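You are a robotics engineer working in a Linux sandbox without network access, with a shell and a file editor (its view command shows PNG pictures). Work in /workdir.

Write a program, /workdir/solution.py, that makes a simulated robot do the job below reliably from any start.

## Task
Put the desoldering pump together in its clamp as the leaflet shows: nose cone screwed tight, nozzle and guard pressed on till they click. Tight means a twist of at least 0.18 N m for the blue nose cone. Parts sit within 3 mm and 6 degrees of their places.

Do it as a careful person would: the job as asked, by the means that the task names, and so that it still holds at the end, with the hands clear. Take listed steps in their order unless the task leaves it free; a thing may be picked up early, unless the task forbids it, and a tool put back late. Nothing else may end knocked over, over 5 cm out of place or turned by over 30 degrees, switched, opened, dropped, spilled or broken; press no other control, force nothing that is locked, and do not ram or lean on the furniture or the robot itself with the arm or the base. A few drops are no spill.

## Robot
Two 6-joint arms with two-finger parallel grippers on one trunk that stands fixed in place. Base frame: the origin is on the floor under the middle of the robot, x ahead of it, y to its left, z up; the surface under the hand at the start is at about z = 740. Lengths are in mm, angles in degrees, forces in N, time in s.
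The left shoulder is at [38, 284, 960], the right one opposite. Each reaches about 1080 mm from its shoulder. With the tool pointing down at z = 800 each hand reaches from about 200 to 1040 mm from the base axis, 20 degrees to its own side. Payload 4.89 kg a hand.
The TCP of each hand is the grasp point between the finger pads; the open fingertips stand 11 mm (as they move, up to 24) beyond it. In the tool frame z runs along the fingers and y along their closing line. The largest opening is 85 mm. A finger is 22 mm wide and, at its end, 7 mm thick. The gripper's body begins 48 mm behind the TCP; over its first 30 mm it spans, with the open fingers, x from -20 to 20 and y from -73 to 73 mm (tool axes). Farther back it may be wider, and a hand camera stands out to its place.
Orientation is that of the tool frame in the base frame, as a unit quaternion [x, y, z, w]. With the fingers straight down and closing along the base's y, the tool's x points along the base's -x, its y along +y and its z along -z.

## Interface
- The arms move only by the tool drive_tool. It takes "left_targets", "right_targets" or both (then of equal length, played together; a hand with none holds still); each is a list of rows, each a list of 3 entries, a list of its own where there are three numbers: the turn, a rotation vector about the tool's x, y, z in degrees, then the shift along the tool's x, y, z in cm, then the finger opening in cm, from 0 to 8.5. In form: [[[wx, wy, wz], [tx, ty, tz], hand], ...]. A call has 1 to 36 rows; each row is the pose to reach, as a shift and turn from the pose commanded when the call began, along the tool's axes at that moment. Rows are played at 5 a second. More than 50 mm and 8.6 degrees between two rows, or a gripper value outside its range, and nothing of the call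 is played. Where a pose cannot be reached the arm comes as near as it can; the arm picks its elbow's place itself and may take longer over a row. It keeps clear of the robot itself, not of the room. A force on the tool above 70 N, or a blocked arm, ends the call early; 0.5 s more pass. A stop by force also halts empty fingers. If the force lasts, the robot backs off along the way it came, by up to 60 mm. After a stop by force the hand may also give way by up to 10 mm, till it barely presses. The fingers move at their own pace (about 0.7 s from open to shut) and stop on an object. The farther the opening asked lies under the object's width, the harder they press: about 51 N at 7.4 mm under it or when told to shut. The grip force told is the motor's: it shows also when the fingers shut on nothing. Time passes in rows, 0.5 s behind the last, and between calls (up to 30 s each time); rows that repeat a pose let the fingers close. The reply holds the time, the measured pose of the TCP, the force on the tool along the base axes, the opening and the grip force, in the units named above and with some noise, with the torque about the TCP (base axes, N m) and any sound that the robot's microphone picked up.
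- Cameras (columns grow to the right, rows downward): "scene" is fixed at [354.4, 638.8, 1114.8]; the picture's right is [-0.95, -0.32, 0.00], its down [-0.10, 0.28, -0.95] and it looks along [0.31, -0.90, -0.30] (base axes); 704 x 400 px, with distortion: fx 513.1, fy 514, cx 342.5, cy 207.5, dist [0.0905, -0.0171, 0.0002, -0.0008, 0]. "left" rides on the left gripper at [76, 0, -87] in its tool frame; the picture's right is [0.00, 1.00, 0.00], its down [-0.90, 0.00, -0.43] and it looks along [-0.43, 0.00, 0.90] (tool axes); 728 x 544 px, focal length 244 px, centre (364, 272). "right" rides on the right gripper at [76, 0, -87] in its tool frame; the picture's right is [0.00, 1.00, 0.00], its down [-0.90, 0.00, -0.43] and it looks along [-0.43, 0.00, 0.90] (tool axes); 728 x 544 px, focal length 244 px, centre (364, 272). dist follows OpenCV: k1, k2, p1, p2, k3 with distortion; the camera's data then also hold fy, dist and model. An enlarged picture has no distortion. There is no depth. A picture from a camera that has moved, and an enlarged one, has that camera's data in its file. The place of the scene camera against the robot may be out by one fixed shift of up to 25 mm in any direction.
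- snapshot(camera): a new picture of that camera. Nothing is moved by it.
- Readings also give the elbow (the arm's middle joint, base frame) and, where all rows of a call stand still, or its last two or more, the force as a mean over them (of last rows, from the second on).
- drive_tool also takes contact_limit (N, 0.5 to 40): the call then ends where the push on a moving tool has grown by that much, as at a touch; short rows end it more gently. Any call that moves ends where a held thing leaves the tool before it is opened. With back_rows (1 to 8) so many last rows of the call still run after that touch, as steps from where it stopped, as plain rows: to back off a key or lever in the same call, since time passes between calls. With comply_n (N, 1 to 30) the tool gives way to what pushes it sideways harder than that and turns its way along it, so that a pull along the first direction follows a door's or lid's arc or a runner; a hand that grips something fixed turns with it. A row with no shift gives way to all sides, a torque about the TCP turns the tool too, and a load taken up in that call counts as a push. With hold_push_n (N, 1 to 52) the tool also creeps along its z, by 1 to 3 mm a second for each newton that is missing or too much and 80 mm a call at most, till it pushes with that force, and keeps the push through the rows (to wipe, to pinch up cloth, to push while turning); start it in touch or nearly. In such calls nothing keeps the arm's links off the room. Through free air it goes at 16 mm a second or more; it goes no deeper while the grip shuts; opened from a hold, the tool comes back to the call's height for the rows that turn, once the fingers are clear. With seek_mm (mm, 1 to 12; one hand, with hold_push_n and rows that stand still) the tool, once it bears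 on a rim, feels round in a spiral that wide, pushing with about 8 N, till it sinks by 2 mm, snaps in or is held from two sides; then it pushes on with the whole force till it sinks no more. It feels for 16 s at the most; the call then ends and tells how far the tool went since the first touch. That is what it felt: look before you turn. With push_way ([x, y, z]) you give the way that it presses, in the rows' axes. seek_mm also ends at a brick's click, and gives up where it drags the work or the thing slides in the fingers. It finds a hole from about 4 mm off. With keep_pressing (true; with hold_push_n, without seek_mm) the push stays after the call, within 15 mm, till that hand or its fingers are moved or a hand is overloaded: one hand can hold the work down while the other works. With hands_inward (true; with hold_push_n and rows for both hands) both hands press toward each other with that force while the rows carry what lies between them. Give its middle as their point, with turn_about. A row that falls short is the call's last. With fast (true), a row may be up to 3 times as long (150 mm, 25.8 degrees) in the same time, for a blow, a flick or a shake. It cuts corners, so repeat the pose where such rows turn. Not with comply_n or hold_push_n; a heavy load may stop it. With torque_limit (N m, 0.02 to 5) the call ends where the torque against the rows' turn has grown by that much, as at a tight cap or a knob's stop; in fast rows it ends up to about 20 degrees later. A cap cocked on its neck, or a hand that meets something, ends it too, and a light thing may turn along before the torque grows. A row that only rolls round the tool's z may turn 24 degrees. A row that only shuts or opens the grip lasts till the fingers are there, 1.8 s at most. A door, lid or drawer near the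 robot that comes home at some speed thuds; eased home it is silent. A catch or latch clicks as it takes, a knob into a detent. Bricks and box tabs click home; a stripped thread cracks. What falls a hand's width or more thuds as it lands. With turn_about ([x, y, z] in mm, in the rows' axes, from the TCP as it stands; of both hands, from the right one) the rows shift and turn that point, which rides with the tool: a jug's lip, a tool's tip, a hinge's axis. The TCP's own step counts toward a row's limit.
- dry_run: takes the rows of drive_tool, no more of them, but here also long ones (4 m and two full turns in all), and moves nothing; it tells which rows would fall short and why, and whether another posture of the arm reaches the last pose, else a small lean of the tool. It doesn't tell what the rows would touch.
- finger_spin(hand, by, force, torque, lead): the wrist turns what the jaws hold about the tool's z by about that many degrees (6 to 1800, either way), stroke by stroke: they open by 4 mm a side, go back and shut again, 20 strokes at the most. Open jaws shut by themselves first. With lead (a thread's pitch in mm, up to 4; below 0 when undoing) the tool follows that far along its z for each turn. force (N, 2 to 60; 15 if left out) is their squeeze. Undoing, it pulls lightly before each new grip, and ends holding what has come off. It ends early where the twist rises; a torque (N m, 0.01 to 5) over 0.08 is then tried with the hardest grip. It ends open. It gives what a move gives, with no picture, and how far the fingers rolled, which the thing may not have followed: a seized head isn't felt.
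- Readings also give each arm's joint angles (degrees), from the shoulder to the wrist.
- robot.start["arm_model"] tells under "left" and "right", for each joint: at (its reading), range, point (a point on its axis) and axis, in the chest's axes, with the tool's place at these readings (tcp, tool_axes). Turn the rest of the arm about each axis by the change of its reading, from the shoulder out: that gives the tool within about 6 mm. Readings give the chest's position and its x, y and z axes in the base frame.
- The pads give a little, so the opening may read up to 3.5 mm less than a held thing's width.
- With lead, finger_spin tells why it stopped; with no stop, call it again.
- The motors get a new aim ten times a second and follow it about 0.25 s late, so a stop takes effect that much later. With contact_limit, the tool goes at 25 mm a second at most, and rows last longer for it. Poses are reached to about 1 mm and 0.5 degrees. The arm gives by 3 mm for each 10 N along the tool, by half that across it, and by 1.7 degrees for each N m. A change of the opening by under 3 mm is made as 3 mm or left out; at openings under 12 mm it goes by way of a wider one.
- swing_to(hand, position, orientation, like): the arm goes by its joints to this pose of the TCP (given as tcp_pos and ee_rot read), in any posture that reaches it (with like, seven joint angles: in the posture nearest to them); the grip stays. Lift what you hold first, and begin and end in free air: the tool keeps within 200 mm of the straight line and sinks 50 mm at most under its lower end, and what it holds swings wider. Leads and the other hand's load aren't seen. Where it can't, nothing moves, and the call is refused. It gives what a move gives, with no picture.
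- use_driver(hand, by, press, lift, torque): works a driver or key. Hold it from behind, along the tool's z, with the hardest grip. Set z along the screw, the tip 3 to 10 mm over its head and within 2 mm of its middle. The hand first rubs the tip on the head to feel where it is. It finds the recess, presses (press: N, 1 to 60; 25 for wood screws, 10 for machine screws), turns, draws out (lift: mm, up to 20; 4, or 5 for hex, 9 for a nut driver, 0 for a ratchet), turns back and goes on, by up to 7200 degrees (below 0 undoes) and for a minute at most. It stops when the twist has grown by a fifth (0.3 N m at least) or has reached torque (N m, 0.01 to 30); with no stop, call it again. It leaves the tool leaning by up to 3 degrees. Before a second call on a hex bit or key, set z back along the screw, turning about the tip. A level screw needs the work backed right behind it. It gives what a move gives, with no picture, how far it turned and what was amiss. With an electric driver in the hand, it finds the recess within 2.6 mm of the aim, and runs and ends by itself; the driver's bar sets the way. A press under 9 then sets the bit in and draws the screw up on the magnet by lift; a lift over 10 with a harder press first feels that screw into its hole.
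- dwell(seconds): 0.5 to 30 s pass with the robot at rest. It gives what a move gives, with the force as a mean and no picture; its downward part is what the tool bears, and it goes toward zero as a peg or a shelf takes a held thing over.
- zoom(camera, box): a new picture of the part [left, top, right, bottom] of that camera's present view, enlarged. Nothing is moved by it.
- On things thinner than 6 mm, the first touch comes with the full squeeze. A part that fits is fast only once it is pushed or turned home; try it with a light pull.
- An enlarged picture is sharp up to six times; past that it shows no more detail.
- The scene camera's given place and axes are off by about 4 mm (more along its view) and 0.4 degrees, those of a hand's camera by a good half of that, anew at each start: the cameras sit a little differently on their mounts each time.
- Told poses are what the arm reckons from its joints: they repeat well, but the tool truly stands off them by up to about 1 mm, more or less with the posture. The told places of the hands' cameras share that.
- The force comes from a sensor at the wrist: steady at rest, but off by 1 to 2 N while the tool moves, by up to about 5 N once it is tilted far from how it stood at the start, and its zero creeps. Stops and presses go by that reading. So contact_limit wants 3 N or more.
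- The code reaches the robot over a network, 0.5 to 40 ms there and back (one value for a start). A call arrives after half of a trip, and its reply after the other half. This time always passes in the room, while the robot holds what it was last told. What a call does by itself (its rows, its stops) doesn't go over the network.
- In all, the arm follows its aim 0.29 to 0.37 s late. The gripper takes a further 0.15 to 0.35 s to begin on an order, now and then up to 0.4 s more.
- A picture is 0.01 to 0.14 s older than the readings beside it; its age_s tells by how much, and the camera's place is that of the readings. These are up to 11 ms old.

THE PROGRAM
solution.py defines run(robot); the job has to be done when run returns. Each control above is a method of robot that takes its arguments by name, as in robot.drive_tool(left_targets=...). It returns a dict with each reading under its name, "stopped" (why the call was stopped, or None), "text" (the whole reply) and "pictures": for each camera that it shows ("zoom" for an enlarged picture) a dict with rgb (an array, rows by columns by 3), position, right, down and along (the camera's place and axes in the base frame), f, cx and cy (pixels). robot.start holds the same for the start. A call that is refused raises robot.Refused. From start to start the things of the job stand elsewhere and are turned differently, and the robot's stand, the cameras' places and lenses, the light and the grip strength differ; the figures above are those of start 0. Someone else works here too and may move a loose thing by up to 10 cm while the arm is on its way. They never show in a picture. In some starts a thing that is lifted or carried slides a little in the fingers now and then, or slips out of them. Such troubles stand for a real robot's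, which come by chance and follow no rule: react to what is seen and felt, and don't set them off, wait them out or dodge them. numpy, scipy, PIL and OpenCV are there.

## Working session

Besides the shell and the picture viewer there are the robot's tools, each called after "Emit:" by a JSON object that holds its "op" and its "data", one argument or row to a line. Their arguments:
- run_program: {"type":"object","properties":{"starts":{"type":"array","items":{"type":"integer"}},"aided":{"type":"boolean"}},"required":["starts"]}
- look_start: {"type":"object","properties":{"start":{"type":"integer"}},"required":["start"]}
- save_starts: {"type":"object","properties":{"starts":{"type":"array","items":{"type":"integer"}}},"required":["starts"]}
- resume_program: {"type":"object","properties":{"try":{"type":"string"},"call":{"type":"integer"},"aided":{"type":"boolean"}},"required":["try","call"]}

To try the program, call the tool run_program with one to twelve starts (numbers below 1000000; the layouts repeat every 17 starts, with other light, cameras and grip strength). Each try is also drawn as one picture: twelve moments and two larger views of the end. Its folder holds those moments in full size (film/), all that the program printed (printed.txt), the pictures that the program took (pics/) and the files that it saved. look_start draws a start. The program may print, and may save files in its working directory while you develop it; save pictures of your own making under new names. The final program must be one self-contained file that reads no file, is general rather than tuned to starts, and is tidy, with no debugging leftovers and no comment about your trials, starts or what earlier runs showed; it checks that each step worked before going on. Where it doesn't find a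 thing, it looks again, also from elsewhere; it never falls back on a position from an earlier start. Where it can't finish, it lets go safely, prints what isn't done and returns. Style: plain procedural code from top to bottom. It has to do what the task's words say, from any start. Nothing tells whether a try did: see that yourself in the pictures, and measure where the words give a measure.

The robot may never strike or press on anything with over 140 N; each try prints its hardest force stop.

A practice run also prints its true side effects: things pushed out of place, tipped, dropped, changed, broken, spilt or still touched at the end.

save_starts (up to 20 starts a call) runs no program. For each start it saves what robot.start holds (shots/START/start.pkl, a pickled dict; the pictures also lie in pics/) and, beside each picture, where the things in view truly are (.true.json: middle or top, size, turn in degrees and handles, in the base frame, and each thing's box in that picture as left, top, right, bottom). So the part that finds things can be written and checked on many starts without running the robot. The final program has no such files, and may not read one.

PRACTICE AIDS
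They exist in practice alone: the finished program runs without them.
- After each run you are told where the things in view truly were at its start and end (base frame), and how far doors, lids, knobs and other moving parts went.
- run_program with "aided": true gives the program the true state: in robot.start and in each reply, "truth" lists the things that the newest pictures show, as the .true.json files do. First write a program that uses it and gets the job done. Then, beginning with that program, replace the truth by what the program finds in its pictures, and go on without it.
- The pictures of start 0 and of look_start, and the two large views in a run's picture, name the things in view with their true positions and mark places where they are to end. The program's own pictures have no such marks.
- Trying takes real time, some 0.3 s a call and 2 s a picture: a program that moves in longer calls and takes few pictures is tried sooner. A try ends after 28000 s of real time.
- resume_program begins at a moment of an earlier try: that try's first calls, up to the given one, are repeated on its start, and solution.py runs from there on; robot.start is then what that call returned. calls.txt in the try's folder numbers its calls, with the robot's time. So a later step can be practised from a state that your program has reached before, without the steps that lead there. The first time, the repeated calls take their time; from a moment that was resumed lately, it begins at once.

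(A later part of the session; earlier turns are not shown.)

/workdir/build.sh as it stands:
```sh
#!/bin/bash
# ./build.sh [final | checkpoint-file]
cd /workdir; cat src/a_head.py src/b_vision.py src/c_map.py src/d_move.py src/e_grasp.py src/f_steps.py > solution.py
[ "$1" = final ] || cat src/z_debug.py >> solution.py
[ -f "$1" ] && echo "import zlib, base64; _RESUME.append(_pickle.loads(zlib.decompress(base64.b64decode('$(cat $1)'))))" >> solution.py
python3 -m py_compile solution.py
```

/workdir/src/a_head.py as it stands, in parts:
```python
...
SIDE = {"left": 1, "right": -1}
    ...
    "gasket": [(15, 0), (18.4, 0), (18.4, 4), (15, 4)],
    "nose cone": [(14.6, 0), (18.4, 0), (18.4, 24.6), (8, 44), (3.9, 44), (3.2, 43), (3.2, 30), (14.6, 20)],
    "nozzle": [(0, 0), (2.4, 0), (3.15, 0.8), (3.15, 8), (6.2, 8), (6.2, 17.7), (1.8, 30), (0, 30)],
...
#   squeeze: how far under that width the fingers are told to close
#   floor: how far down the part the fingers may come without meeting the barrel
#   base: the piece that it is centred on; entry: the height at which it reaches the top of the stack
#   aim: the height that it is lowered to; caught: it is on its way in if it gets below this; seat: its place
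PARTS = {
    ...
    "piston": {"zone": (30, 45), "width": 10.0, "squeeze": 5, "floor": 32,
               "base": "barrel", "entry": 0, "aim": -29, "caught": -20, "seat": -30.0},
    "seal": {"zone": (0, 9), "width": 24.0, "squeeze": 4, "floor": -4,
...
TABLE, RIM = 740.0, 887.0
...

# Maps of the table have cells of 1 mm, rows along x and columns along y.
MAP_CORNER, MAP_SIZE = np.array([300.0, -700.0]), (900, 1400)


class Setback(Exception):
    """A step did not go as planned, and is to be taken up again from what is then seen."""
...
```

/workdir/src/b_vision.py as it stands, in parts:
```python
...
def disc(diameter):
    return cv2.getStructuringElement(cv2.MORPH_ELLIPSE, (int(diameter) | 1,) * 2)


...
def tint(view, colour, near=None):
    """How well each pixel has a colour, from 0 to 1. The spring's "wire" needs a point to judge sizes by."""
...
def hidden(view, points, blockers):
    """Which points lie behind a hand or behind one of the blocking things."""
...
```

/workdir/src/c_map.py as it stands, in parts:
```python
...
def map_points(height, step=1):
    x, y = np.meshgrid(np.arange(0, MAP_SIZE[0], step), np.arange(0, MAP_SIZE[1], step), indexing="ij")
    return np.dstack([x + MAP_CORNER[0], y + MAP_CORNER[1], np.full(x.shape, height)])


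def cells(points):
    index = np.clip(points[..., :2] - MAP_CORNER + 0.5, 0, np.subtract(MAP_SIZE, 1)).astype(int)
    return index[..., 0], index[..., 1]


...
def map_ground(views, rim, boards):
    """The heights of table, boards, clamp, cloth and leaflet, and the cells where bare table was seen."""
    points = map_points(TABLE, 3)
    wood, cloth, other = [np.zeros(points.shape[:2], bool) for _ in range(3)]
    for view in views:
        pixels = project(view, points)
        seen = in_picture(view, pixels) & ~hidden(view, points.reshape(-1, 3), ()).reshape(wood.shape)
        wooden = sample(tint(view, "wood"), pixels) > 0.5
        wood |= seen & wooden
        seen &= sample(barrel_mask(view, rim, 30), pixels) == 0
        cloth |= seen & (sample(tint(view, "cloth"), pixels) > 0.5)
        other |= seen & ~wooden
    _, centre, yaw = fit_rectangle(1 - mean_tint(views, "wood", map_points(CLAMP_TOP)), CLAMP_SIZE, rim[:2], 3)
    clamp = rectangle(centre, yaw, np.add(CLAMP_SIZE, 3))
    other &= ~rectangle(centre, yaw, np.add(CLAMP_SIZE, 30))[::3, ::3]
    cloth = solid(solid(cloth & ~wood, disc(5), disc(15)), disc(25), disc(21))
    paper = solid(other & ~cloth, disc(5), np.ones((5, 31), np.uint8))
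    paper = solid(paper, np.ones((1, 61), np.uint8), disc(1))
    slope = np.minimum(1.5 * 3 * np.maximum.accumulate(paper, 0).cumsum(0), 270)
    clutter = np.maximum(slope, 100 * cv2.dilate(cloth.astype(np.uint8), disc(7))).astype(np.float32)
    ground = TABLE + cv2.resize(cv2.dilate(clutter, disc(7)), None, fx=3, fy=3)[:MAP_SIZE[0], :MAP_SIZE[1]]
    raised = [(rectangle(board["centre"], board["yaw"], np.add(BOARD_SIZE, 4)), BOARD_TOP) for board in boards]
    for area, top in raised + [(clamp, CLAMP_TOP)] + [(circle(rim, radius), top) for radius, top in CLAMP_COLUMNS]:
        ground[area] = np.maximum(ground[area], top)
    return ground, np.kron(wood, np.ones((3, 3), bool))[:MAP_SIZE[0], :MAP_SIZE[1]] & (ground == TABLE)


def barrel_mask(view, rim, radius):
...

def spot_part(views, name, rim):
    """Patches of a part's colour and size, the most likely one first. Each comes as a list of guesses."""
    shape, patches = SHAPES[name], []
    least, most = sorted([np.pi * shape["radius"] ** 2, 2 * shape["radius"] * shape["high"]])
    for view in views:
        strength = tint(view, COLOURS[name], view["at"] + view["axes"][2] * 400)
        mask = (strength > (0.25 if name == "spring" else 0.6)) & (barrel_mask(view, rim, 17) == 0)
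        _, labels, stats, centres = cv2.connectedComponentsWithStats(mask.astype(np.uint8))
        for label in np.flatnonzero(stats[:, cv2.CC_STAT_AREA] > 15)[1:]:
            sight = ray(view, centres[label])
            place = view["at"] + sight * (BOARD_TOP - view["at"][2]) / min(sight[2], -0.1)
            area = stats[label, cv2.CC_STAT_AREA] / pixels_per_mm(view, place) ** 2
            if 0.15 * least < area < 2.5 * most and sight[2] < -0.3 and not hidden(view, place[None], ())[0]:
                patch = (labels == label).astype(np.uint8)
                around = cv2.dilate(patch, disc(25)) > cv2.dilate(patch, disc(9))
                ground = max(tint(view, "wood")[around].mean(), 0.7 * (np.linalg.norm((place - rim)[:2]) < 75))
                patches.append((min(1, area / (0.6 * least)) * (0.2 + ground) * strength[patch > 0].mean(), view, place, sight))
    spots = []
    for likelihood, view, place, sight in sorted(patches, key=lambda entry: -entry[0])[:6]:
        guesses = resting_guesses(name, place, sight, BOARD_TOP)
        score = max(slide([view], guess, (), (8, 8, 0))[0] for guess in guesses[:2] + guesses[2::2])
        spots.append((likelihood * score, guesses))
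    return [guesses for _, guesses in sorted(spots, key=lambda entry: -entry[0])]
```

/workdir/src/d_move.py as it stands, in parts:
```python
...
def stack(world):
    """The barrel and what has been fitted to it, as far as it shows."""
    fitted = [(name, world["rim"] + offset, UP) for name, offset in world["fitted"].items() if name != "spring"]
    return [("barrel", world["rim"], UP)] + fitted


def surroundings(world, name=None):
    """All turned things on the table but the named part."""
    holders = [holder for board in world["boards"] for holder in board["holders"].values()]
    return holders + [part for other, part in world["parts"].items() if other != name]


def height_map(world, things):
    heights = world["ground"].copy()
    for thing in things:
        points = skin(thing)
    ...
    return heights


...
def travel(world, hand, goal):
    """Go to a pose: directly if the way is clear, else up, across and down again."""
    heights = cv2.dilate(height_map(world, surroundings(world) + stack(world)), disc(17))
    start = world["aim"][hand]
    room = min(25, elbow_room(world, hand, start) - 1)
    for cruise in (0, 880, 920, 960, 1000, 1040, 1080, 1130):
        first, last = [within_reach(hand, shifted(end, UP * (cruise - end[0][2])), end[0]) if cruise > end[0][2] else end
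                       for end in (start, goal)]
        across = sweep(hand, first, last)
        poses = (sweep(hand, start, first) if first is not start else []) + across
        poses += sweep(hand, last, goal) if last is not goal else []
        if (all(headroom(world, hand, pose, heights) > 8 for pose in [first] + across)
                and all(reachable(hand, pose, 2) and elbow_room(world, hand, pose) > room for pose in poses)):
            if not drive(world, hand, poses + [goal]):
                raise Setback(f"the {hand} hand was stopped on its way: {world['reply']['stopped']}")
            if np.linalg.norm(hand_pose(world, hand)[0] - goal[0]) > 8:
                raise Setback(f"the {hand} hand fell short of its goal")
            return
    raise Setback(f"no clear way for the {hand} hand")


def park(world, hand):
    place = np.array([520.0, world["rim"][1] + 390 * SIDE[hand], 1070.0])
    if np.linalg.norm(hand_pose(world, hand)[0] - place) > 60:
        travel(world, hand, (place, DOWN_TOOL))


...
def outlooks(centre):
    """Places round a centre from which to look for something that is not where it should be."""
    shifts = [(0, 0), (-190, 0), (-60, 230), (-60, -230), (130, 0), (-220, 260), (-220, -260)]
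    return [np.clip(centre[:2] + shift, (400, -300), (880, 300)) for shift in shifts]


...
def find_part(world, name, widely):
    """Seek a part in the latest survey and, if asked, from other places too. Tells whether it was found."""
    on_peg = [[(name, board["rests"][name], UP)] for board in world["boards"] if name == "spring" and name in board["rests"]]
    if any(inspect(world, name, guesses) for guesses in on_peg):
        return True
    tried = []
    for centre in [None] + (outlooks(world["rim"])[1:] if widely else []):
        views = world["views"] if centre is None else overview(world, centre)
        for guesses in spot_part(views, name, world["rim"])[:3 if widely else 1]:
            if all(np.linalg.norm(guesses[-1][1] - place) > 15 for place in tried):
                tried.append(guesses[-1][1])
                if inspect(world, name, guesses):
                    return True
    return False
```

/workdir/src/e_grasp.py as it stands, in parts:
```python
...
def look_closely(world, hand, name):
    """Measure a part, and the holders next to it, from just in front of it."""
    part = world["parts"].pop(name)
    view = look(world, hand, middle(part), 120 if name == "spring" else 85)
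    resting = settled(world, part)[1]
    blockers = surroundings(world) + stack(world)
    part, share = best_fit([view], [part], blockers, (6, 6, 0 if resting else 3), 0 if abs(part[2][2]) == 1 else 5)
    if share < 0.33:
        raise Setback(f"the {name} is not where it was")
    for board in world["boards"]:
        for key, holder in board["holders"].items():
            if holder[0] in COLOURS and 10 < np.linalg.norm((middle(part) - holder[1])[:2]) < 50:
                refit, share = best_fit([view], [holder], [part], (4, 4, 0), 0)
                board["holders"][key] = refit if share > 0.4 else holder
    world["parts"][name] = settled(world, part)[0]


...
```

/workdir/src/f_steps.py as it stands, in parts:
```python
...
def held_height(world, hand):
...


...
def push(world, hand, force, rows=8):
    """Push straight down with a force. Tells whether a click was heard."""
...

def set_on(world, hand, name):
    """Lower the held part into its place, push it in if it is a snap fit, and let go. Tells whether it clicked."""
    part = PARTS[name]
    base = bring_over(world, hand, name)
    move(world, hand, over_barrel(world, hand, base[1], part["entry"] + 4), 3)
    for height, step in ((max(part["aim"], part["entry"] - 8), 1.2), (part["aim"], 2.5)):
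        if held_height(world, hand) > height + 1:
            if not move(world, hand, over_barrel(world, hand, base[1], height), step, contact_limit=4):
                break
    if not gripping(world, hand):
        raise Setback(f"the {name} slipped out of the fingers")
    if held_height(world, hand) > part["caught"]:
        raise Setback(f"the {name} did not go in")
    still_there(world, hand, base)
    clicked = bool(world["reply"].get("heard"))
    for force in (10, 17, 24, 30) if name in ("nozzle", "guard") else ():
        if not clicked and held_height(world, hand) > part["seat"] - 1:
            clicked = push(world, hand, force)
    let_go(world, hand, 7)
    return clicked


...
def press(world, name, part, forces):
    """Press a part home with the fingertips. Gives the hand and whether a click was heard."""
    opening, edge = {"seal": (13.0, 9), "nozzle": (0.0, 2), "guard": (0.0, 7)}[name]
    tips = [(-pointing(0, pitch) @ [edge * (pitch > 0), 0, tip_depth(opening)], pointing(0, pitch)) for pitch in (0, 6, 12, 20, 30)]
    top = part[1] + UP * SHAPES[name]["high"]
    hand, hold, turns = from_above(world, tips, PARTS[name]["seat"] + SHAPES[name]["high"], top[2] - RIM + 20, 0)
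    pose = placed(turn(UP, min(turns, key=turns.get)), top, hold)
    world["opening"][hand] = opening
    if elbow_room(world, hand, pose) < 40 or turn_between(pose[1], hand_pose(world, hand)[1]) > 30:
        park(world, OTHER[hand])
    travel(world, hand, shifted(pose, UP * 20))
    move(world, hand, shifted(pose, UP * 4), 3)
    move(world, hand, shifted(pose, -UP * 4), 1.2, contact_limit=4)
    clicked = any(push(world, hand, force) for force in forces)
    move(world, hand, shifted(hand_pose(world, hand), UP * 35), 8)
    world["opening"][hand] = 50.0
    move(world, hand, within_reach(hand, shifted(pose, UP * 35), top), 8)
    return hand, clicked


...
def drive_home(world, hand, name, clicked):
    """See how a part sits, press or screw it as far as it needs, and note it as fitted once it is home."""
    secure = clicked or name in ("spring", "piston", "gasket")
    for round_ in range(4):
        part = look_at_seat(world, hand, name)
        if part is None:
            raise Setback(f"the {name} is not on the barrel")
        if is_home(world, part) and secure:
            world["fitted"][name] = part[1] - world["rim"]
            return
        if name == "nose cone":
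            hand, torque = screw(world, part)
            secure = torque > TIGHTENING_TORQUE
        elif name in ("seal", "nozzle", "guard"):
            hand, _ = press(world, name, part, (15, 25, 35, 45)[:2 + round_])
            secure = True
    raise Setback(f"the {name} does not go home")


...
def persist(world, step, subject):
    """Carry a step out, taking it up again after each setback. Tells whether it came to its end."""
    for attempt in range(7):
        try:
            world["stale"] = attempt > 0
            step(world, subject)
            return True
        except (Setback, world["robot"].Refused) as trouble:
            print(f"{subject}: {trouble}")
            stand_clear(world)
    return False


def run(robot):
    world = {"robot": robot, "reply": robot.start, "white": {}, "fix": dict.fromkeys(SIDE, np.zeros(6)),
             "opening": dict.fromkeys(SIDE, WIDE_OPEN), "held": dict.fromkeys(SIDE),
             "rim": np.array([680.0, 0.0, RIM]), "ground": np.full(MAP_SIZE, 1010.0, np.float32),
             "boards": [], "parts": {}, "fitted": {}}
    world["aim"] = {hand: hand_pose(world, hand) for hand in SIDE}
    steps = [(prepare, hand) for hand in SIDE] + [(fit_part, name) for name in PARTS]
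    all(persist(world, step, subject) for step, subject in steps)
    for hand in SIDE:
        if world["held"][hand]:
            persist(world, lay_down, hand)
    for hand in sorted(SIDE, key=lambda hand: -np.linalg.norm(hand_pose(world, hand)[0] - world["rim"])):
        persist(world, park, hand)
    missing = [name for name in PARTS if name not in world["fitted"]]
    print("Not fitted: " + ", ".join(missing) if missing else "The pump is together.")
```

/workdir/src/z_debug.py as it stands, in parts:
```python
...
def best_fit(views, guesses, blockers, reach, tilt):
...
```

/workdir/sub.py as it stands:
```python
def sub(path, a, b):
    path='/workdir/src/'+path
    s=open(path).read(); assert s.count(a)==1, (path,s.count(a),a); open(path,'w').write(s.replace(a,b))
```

View /workdir/v/m.png

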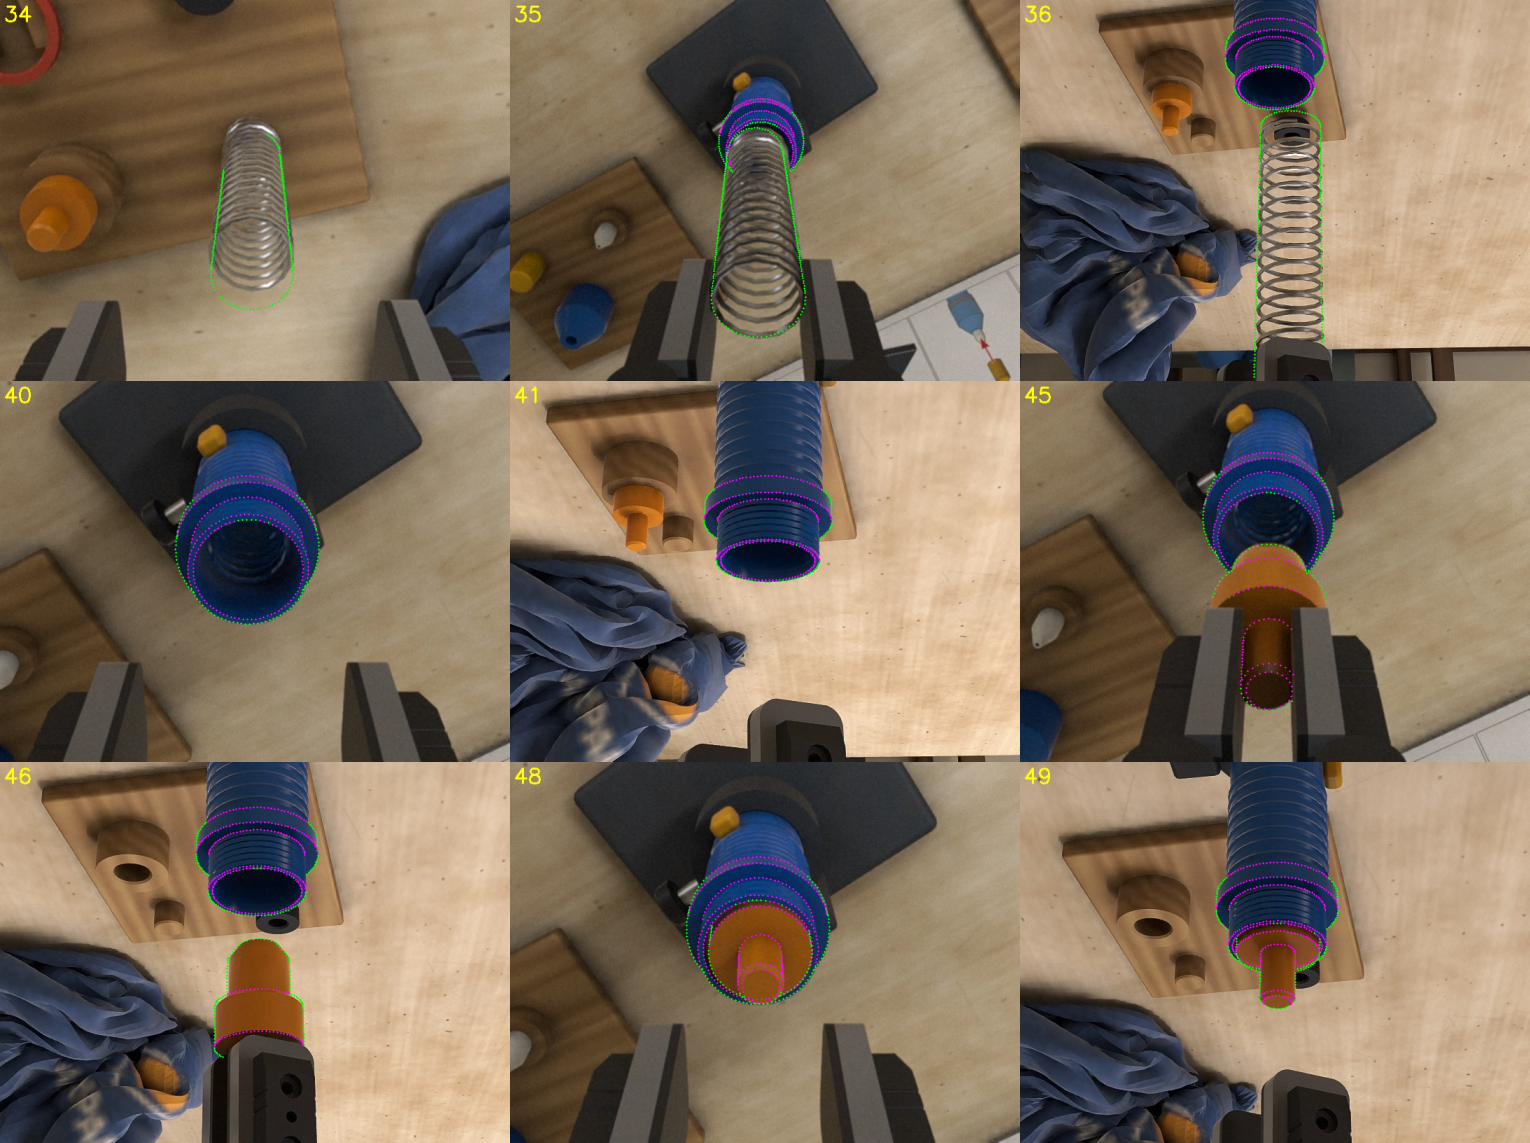

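```bash
cd /workdir && python3 - <<'E'
from sub import sub
# --- piston is a light push fit
sub('a_head.py','''"base": "barrel", "entry": 0, "aim": -29, "caught": -20, "seat": -30.0},''','''"base": "barrel", "entry": 0, "aim": -29, "caught": -17, "seat": -31.0},''')
sub('a_head.py','''MAP_CORNER, MAP_SIZE =''','''# The hands keep within this much behind and beside the barrel, clear of the walls round the table.
ROOM_BEHIND, ROOM_BESIDE, WALL_HEIGHT = 270, 570, 2000
MAP_CORNER, MAP_SIZE =''')
sub('a_head.py','''# Maps of the table have cells of 1 mm, rows along x and columns along y.
# The hands keep within this much behind and beside the barrel, clear of the walls round the table.
ROOM_BEHIND, ROOM_BESIDE, WALL_HEIGHT = 270, 570, 2000
''','''# The hands keep within this much behind and beside the barrel, clear of the walls round the table.
ROOM_BEHIND, ROOM_BESIDE = 270, 570
CLUTTER_TOP, WALL_TOP = 1010.0, 2000.0

# Maps of the table have cells of 1 mm, rows along x and columns along y.
''')
sub('c_map.py','''.cumsum(0), 270)''','''.cumsum(0), CLUTTER_TOP - TABLE)''')
sub('c_map.py','''        ground[area] = np.maximum(ground[area], top)
''','''        ground[area] = np.maximum(ground[area], top)
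    behind, beside = np.moveaxis(map_points(TABLE)[..., :2] - rim[:2], 2, 0)
    ground[(behind + 0.27 * abs(beside) > ROOM_BEHIND) | (abs(beside) + 0.27 * abs(behind) > ROOM_BESIDE)] = WALL_TOP
''')
sub('c_map.py','''def spot_part(views, name, rim):''','''def spot_part(views, name, rim, ground):''')
sub('c_map.py','''            if 0.15 * least < area < 2.5 * most and sight[2] < -0.3 and not hidden(view, place[None], ())[0]:''',
'''            on_table = sight[2] < -0.3 and ground[cells(place)] < TABLE + 25 and not hidden(view, place[None], ())[0]
            if on_table and 0.15 * least < area < 2.5 * most:''')
sub('c_map.py','''                ground = max(tint(view, "wood")[around].mean(), 0.7 * (np.linalg.norm((place - rim)[:2]) < 75))
                patches.append((min(1, area / (0.6 * least)) * (0.2 + ground) * strength[patch > 0].mean(), view, place, sight))''',
'''                setting = max(tint(view, "wood")[around].mean(), 0.7 * (np.linalg.norm((place - rim)[:2]) < 75))
                likelihood = min(1, area / (0.6 * least)) * (0.2 + setting) * strength[patch > 0].mean()
                patches.append((likelihood, view, place, sight))''')
sub('d_move.py','''spot_part(views, name, world["rim"])''','''spot_part(views, name, world["rim"], world["ground"])''')
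sub('d_move.py','''    heights = cv2.dilate(height_map(world, surroundings(world) + stack(world)), disc(17))
    start = world["aim"][hand]''','''    heights = np.minimum(cv2.dilate(height_map(world, surroundings(world) + stack(world)), disc(17)), CLUTTER_TOP)
    start = world["aim"][hand]''')
sub('d_move.py','''np.array([520.0, world["rim"][1] + 390 * SIDE[hand], 1070.0])''','''np.array([world["rim"][0] / 2 + 100, world["rim"][1] + 310 * SIDE[hand], 1070.0])''')
sub('d_move.py','''[(0, 0), (-190, 0), (-60, 230), (-60, -230), (130, 0), (-220, 260), (-220, -260)]
    return [np.clip(centre[:2] + shift, (400, -300), (880, 300)) for shift in shifts]''','''[(0, 0), (-190, 0), (-30, 130), (-30, -130), (-260, 110), (-260, -110)]
    return [np.clip(centre[:2] + shift, (400, -250), (860, 250)) for shift in shifts]''')
sub('f_steps.py','np.full(MAP_SIZE, 1010.0, np.float32)','np.full(MAP_SIZE, CLUTTER_TOP, np.float32)')
sub('e_grasp.py','''    part, share = best_fit([view], [part], blockers, (6, 6, 0 if resting else 3), 0 if abs(part[2][2]) == 1 else 5)
    if share < 0.33:
        raise Setback(f"the {name} is not where it was")
''','''    upright = abs(part[2][2]) == 1
    found, share = best_fit([view], [part], blockers, (6, 6, 0 if resting else 3), 0 if upright else 5)
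    if share < 0.33:
        raise Setback(f"the {name} is not where it was")
    # One view from above does not show well where the ends of a standing spring are.
    part = part if name == "spring" and upright else found
''')
sub('f_steps.py','''    for force in (10, 17, 24, 30) if name in ("nozzle", "guard") else ():
        if not clicked and held_height(world, hand) > part["seat"] - 1:
            clicked = push(world, hand, force)
''','''    for force in part["pushes"]:
        if not clicked and held_height(world, hand) > part["seat"] + (0.5 if name == "piston" else -1):
            clicked = push(world, hand, force)
''')
import re
s=open('src/a_head.py').read()
for n,p in (('spring','()'),('piston','(9, 16)'),('seal','()'),('gasket','()'),('nose cone','()'),('nozzle','(10, 17, 24, 30)'),('guard','(10, 17, 24, 30)')):
    s,k=re.subn(r'(    "%s": \{"zone".*"floor": [-\d.]+,)'%n, r'\1 "pushes": %s,'%p, s); assert k==1
s=s.replace("#   floor: how far down the part the fingers may come without meeting the barrel\n","#   floor: how far down the part the fingers may come without meeting the barrel\n#   pushes: the forces with which it is pushed home while it is still held\n")
open('src/a_head.py','w').write(s)
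sub('f_steps.py','''{"seal": (13.0, 9), "nozzle"''','''{"piston": (0.0, 3), "seal": (13.0, 9), "nozzle"''')
sub('f_steps.py','''        elif name in ("seal", "nozzle", "guard"):''','''        elif name in ("piston", "seal", "nozzle", "guard"):''')
sub('f_steps.py','for attempt in range(7):','for attempt in range(3):')
E
./build.sh
```

```text
(no output)
```

Emit:
{"op": "run_program", "data": {
  "starts": [72,68,70,69,76,81]
}}

```text
start 72: the program ran to its end; ended at 659 s after 307 calls; force stops 0; side effects: none; picture: runs/020_start72/film.png
truly, at the start (base frame, mm): clamped pump barrel middle [633.0, -99.0, 813.0], turned -97.0 degrees; long steel spring middle [745.0, 129.0, 796.0], turned -94.0 degrees; orange piston middle [740.0, 59.0, 775.0], turned -94.0 degrees; black piston seal middle [683.0, 133.0, 762.0], turned -94.0 degrees; red fibre gasket middle [678.0, 64.0, 760.0], turned -94.0 degrees; blue nose cone middle [672.0, -312.0, 772.0], turned 81.0 degrees; white nozzle middle [638.0, -247.0, 769.0], turned -104.0 degrees; yellow nozzle guard middle [621.0, -315.0, 763.0], turned -104.0 degrees; nozzle rest middle [660.0, -288.0, 751.0], turned -104.0 degrees; piston rest middle [713.0, 96.0, 755.0], turned -94.0 degrees; blue work t-shirt middle [875.0, 288.0, 783.0], its own corners (two of the hem, then the upper outer ends) [[979.0, 201.0, 742.0], [882.0, 289.0, 741.0], [929.0, 412.0, 741.0], [864.0, 177.0, 741.0]], the middle of its top edge [766.0, 342.0, 743.0], 14% lying open
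truly, at the end (base frame, mm): clamped pump barrel middle [633.0, -99.0, 813.0], turned -97.0 degrees; long steel spring middle [634.0, -98.0, 826.0], turned -107.0 degrees; orange piston middle [633.0, -99.0, 878.0], turned -118.0 degrees; black piston seal middle [634.0, -99.0, 889.0], turned -117.0 degrees; red fibre gasket middle [634.0, -99.0, 877.0], turned -57.0 degrees; blue nose cone middle [633.0, -99.0, 907.0], turned 115.0 degrees; white nozzle middle [638.0, -247.0, 769.0], turned -104.0 degrees; yellow nozzle guard middle [621.0, -315.0, 763.0], turned -104.0 degrees; nozzle rest middle [660.0, -288.0, 751.0], turned -104.0 degrees
nose cone: the barrel is not where it was
nose cone: the nose cone is not to be found
nose cone: the nose cone is not to be found
Not fitted: nose cone, nozzle, guard

start 68: the program ran to its end; ended at 635 s after 289 calls; force stops 0; side effects: none; picture: runs/020_start68/film.png
truly, at the start (base frame, mm): clamped pump barrel middle [634.0, -42.0, 813.0], turned 70.0 degrees; long steel spring middle [664.0, 172.0, 796.0], turned -101.0 degrees; orange piston middle [651.0, 103.0, 775.0], turned -101.0 degrees; black piston seal middle [603.0, 184.0, 762.0], turned -101.0 degrees; red fibre gasket middle [590.0, 115.0, 760.0], turned -101.0 degrees; blue nose cone middle [664.0, -181.0, 772.0], turned -33.0 degrees; white nozzle middle [644.0, -279.0, 756.0], turned -169.0 degrees; yellow nozzle guard middle [615.0, -232.0, 759.0], turned 86.0 degrees; blue work t-shirt middle [752.0, 356.0, 783.0], its own corners (two of the hem, then the upper outer ends) [[870.0, 288.0, 742.0], [759.0, 358.0, 741.0], [783.0, 487.0, 741.0], [761.0, 244.0, 741.0]], the middle of its top edge [635.0, 389.0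, 743.0], 14% lying open; piston rest middle [628.0, 143.0, 755.0], turned -101.0 degrees; nozzle rest middle [624.0, -233.0, 751.0], turned -80.0 degrees
truly, at the end (base frame, mm): clamped pump barrel middle [637.0, -42.0, 813.0], turned 41.0 degrees; long steel spring middle [637.0, -43.0, 826.0], turned -176.0 degrees; orange piston middle [637.0, -42.0, 878.0], turned -151.0 degrees; black piston seal middle [638.0, -43.0, 889.0], turned -166.0 degrees; red fibre gasket middle [637.0, -42.0, 877.0], turned -120.0 degrees; blue nose cone middle [637.0, -42.0, 901.0], turned -43.0 degrees; white nozzle middle [682.0, -359.0, 746.0], turned -84.0 degrees; yellow nozzle guard middle [615.0, -232.0, 759.0], turned 86.0 degrees; piston rest middle [628.0, 143.0, 755.0], turned -101.0 degrees; nozzle rest middle [624.0, -233.0, 751.0], turned -80.0 degrees; blue work t-shirt middle [752.0, 356.0, 783.0], its own corners (two of the hem, then the upper outer ends) [[870.0, 288.0, 742.0], [759.0, 358.0, 741.0], [783.0, 487.0, 741.0], [761.0, 244.0, 741.0]], the middle of its top edge [635.0, 389.0, 743.0], 14% lying open
nozzle: the nozzle sits badly in the fingers
nozzle: the nozzle sits badly in the fingers
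nozzle: the nozzle sits badly in the fingers
Not fitted: nozzle, guard

start 70: the program ran to its end; ended at 435 s after 216 calls; force stops 0; side effects: none; picture: runs/020_start70/film.png
truly, at the start (base frame, mm): clamped pump barrel middle [712.0, 88.0, 813.0], turned -72.0 degrees; long steel spring middle [716.0, 288.0, 796.0], turned -82.0 degrees; orange piston middle [727.0, 219.0, 775.0], turned -82.0 degrees; black piston seal middle [655.0, 279.0, 762.0], turned -82.0 degrees; red fibre gasket middle [665.0, 209.0, 760.0], turned -82.0 degrees; blue nose cone middle [743.0, -136.0, 772.0], turned 141.0 degrees; white nozzle middle [761.0, -68.0, 756.0], turned -123.0 degrees; yellow nozzle guard middle [795.0, -58.0, 759.0], turned -150.0 degrees; piston rest middle [692.0, 249.0, 755.0], turned -82.0 degrees; nozzle rest middle [757.0, -112.0, 751.0], turned -83.0 degrees; blue work t-shirt middle [755.0, 493.0, 783.0], its own corners (two of the hem, then the upper outer ends) [[885.0, 453.0, 742.0], [761.0, 497.0, 741.0], [757.0, 628.0, 741.0], [789.0, 386.0, 741.0]], the middle of its top edge [634.0, 500.0, 743.0], 14% lying open
truly, at the end (base frame, mm): clamped pump barrel middle [712.0, 88.0, 813.0], turned -72.0 degrees; long steel spring middle [712.0, 87.0, 826.0], turned -95.0 degrees; orange piston middle [712.0, 88.0, 878.0], turned -109.0 degrees; black piston seal middle [712.0, 87.0, 889.0], turned -107.0 degrees; red fibre gasket middle [712.0, 88.0, 877.0], turned -147.0 degrees; blue nose cone middle [607.0, 53.0, 762.0], turned 165.0 degrees; white nozzle middle [761.0, -68.0, 756.0], turned -123.0 degrees; yellow nozzle guard middle [797.0, -57.0, 759.0], turned -150.0 degrees; blue work t-shirt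 middle [755.0, 493.0, 783.0], its own corners (two of the hem, then the upper outer ends) [[885.0, 453.0, 742.0], [761.0, 497.0, 741.0], [757.0, 628.0, 741.0], [789.0, 386.0, 741.0]], the middle of its top edge [634.0, 500.0, 743.0], 14% lying open; piston rest middle [692.0, 249.0, 755.0], turned -82.0 degrees
nose cone: the barrel is not where it was
nose cone: the barrel is not where it was
nose cone: the barrel is not where it was
Not fitted: nose cone, nozzle, guard

start 69: the program ran to its end; ended at 460 s after 220 calls; force stops 0; side effects: none; picture: runs/020_start69/film.png
truly, at the start (base frame, mm): clamped pump barrel middle [631.0, -16.0, 813.0], turned -98.0 degrees; long steel spring middle [697.0, 215.0, 796.0], turned -97.0 degrees; orange piston middle [689.0, 145.0, 775.0], turned -97.0 degrees; black piston seal middle [636.0, 223.0, 762.0], turned -97.0 degrees; red fibre gasket middle [627.0, 153.0, 760.0], turned -97.0 degrees; blue nose cone middle [705.0, -200.0, 772.0], turned 74.0 degrees; white nozzle middle [653.0, -153.0, 756.0], turned -22.0 degrees; yellow nozzle guard middle [631.0, -217.0, 763.0], turned -92.0 degrees; nozzle rest middle [664.0, -183.0, 751.0], turned -92.0 degrees; piston rest middle [663.0, 184.0, 755.0], turned -97.0 degrees; blue work t-shirt middle [778.0, 412.0, 783.0], its own corners (two of the hem, then the upper outer ends) [[899.0, 350.0, 742.0], [784.0, 415.0, 741.0], [803.0, 545.0, 741.0], [792.0, 301.0, 741.0]], the middle of its top edge [660.0, 440.0, 743.0], 14% lying open
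truly, at the end (base frame, mm): clamped pump barrel middle [631.0, -16.0, 813.0], turned -98.0 degrees; long steel spring middle [631.0, -15.0, 827.0], turned -131.0 degrees; orange piston middle [631.0, -16.0, 878.0], turned -114.0 degrees; black piston seal middle [631.0, -16.0, 891.0], turned -130.0 degrees; red fibre gasket middle [631.0, -16.0, 877.0], turned -137.0 degrees; blue nose cone middle [523.0, 4.0, 762.0], turned 94.0 degrees; white nozzle middle [653.0, -153.0, 756.0], turned -22.0 degrees; yellow nozzle guard middle [631.0, -217.0, 763.0], turned -92.0 degrees; piston rest middle [663.0, 184.0, 755.0], turned -97.0 degrees; nozzle rest middle [664.0, -183.0, 751.0], turned -92.0 degrees
nose cone: the nose cone did not go in
nose cone: the nose cone did not go in
nose cone: the nose cone did not go in
Not fitted: nose cone, nozzle, guard

start 76: the program ran to its end; ended at 264 s after 119 calls; force stops 0; side effects: none; picture: runs/020_start76/film.png
truly, at the start (base frame, mm): clamped pump barrel middle [676.0, -88.0, 813.0], turned -95.0 degrees; long steel spring middle [746.0, 153.0, 796.0], turned -86.0 degrees; orange piston middle [722.0, 147.0, 762.0], turned 28.0 degrees; black piston seal middle [684.0, 148.0, 762.0], turned -86.0 degrees; red fibre gasket middle [689.0, 78.0, 760.0], turned -86.0 degrees; blue nose cone middle [718.0, -283.0, 772.0], turned -32.0 degrees; white nozzle middle [694.0, -240.0, 769.0], turned -133.0 degrees; yellow nozzle guard middle [646.0, -290.0, 763.0], turned -133.0 degrees; piston rest middle [719.0, 115.0, 755.0], turned -86.0 degrees; nozzle rest middle [693.0, -287.0, 751.0], turned -133.0 degrees
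truly, at the end (base frame, mm): clamped pump barrel middle [676.0, -88.0, 813.0], turned -95.0 degrees; long steel spring middle [676.0, -88.0, 826.0], turned -112.0 degrees; orange piston middle [598.0, -194.0, 752.0], turned 111.0 degrees; black piston seal middle [684.0, 148.0, 762.0], turned -86.0 degrees; red fibre gasket middle [689.0, 78.0, 760.0], turned -86.0 degrees; blue nose cone middle [718.0, -283.0, 772.0], turned -32.0 degrees; white nozzle middle [694.0, -240.0, 769.0], turned -133.0 degrees; yellow nozzle guard middle [646.0, -290.0, 763.0], turned -133.0 degrees; nozzle rest middle [693.0, -287.0, 751.0], turned -133.0 degrees; piston rest middle [719.0, 115.0, 755.0], turned -86.0 degrees
piston: no clear way for the right hand
piston: no clear way for the right hand
piston: no clear way for the right hand
Not fitted: piston, seal, gasket, nose cone, nozzle, guard

start 81: the program ran to its end; ended at 792 s after 346 calls; force stops 0; side effects: none; picture: runs/020_start81/film.png
truly, at the start (base frame, mm): clamped pump barrel middle [846.0, -21.0, 813.0], turned 42.0 degrees; long steel spring middle [917.0, 200.0, 796.0], turned -95.0 degrees; orange piston middle [922.0, 162.0, 773.0], turned -11.0 degrees; black piston seal middle [855.0, 205.0, 762.0], turned -95.0 degrees; red fibre gasket middle [849.0, 135.0, 760.0], turned -95.0 degrees; blue nose cone middle [914.0, -179.0, 772.0], turned -165.0 degrees; white nozzle middle [835.0, -164.0, 756.0], turned -58.0 degrees; yellow nozzle guard middle [827.0, -221.0, 759.0], turned -8.0 degrees; nozzle rest middle [873.0, -217.0, 751.0], turned -91.0 degrees
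truly, at the end (base frame, mm): clamped pump barrel middle [847.0, -17.0, 813.0], turned 40.0 degrees; long steel spring middle [847.0, -17.0, 827.0], turned -125.0 degrees; orange piston middle [847.0, -17.0, 878.0], turned -35.0 degrees; black piston seal middle [847.0, -17.0, 890.0], turned -118.0 degrees; red fibre gasket middle [847.0, -17.0, 877.0], turned -116.0 degrees; blue nose cone middle [847.0, -17.0, 901.0], turned -172.0 degrees; white nozzle middle [835.0, -164.0, 756.0], turned -58.0 degrees; yellow nozzle guard middle [828.0, -221.0, 759.0], turned -16.0 degrees
nose cone: the barrel is not where it was
nose cone: the nose cone is not to be found
nose cone: the nose cone is not to be found
Not fitted: nose cone, nozzle, guard
```

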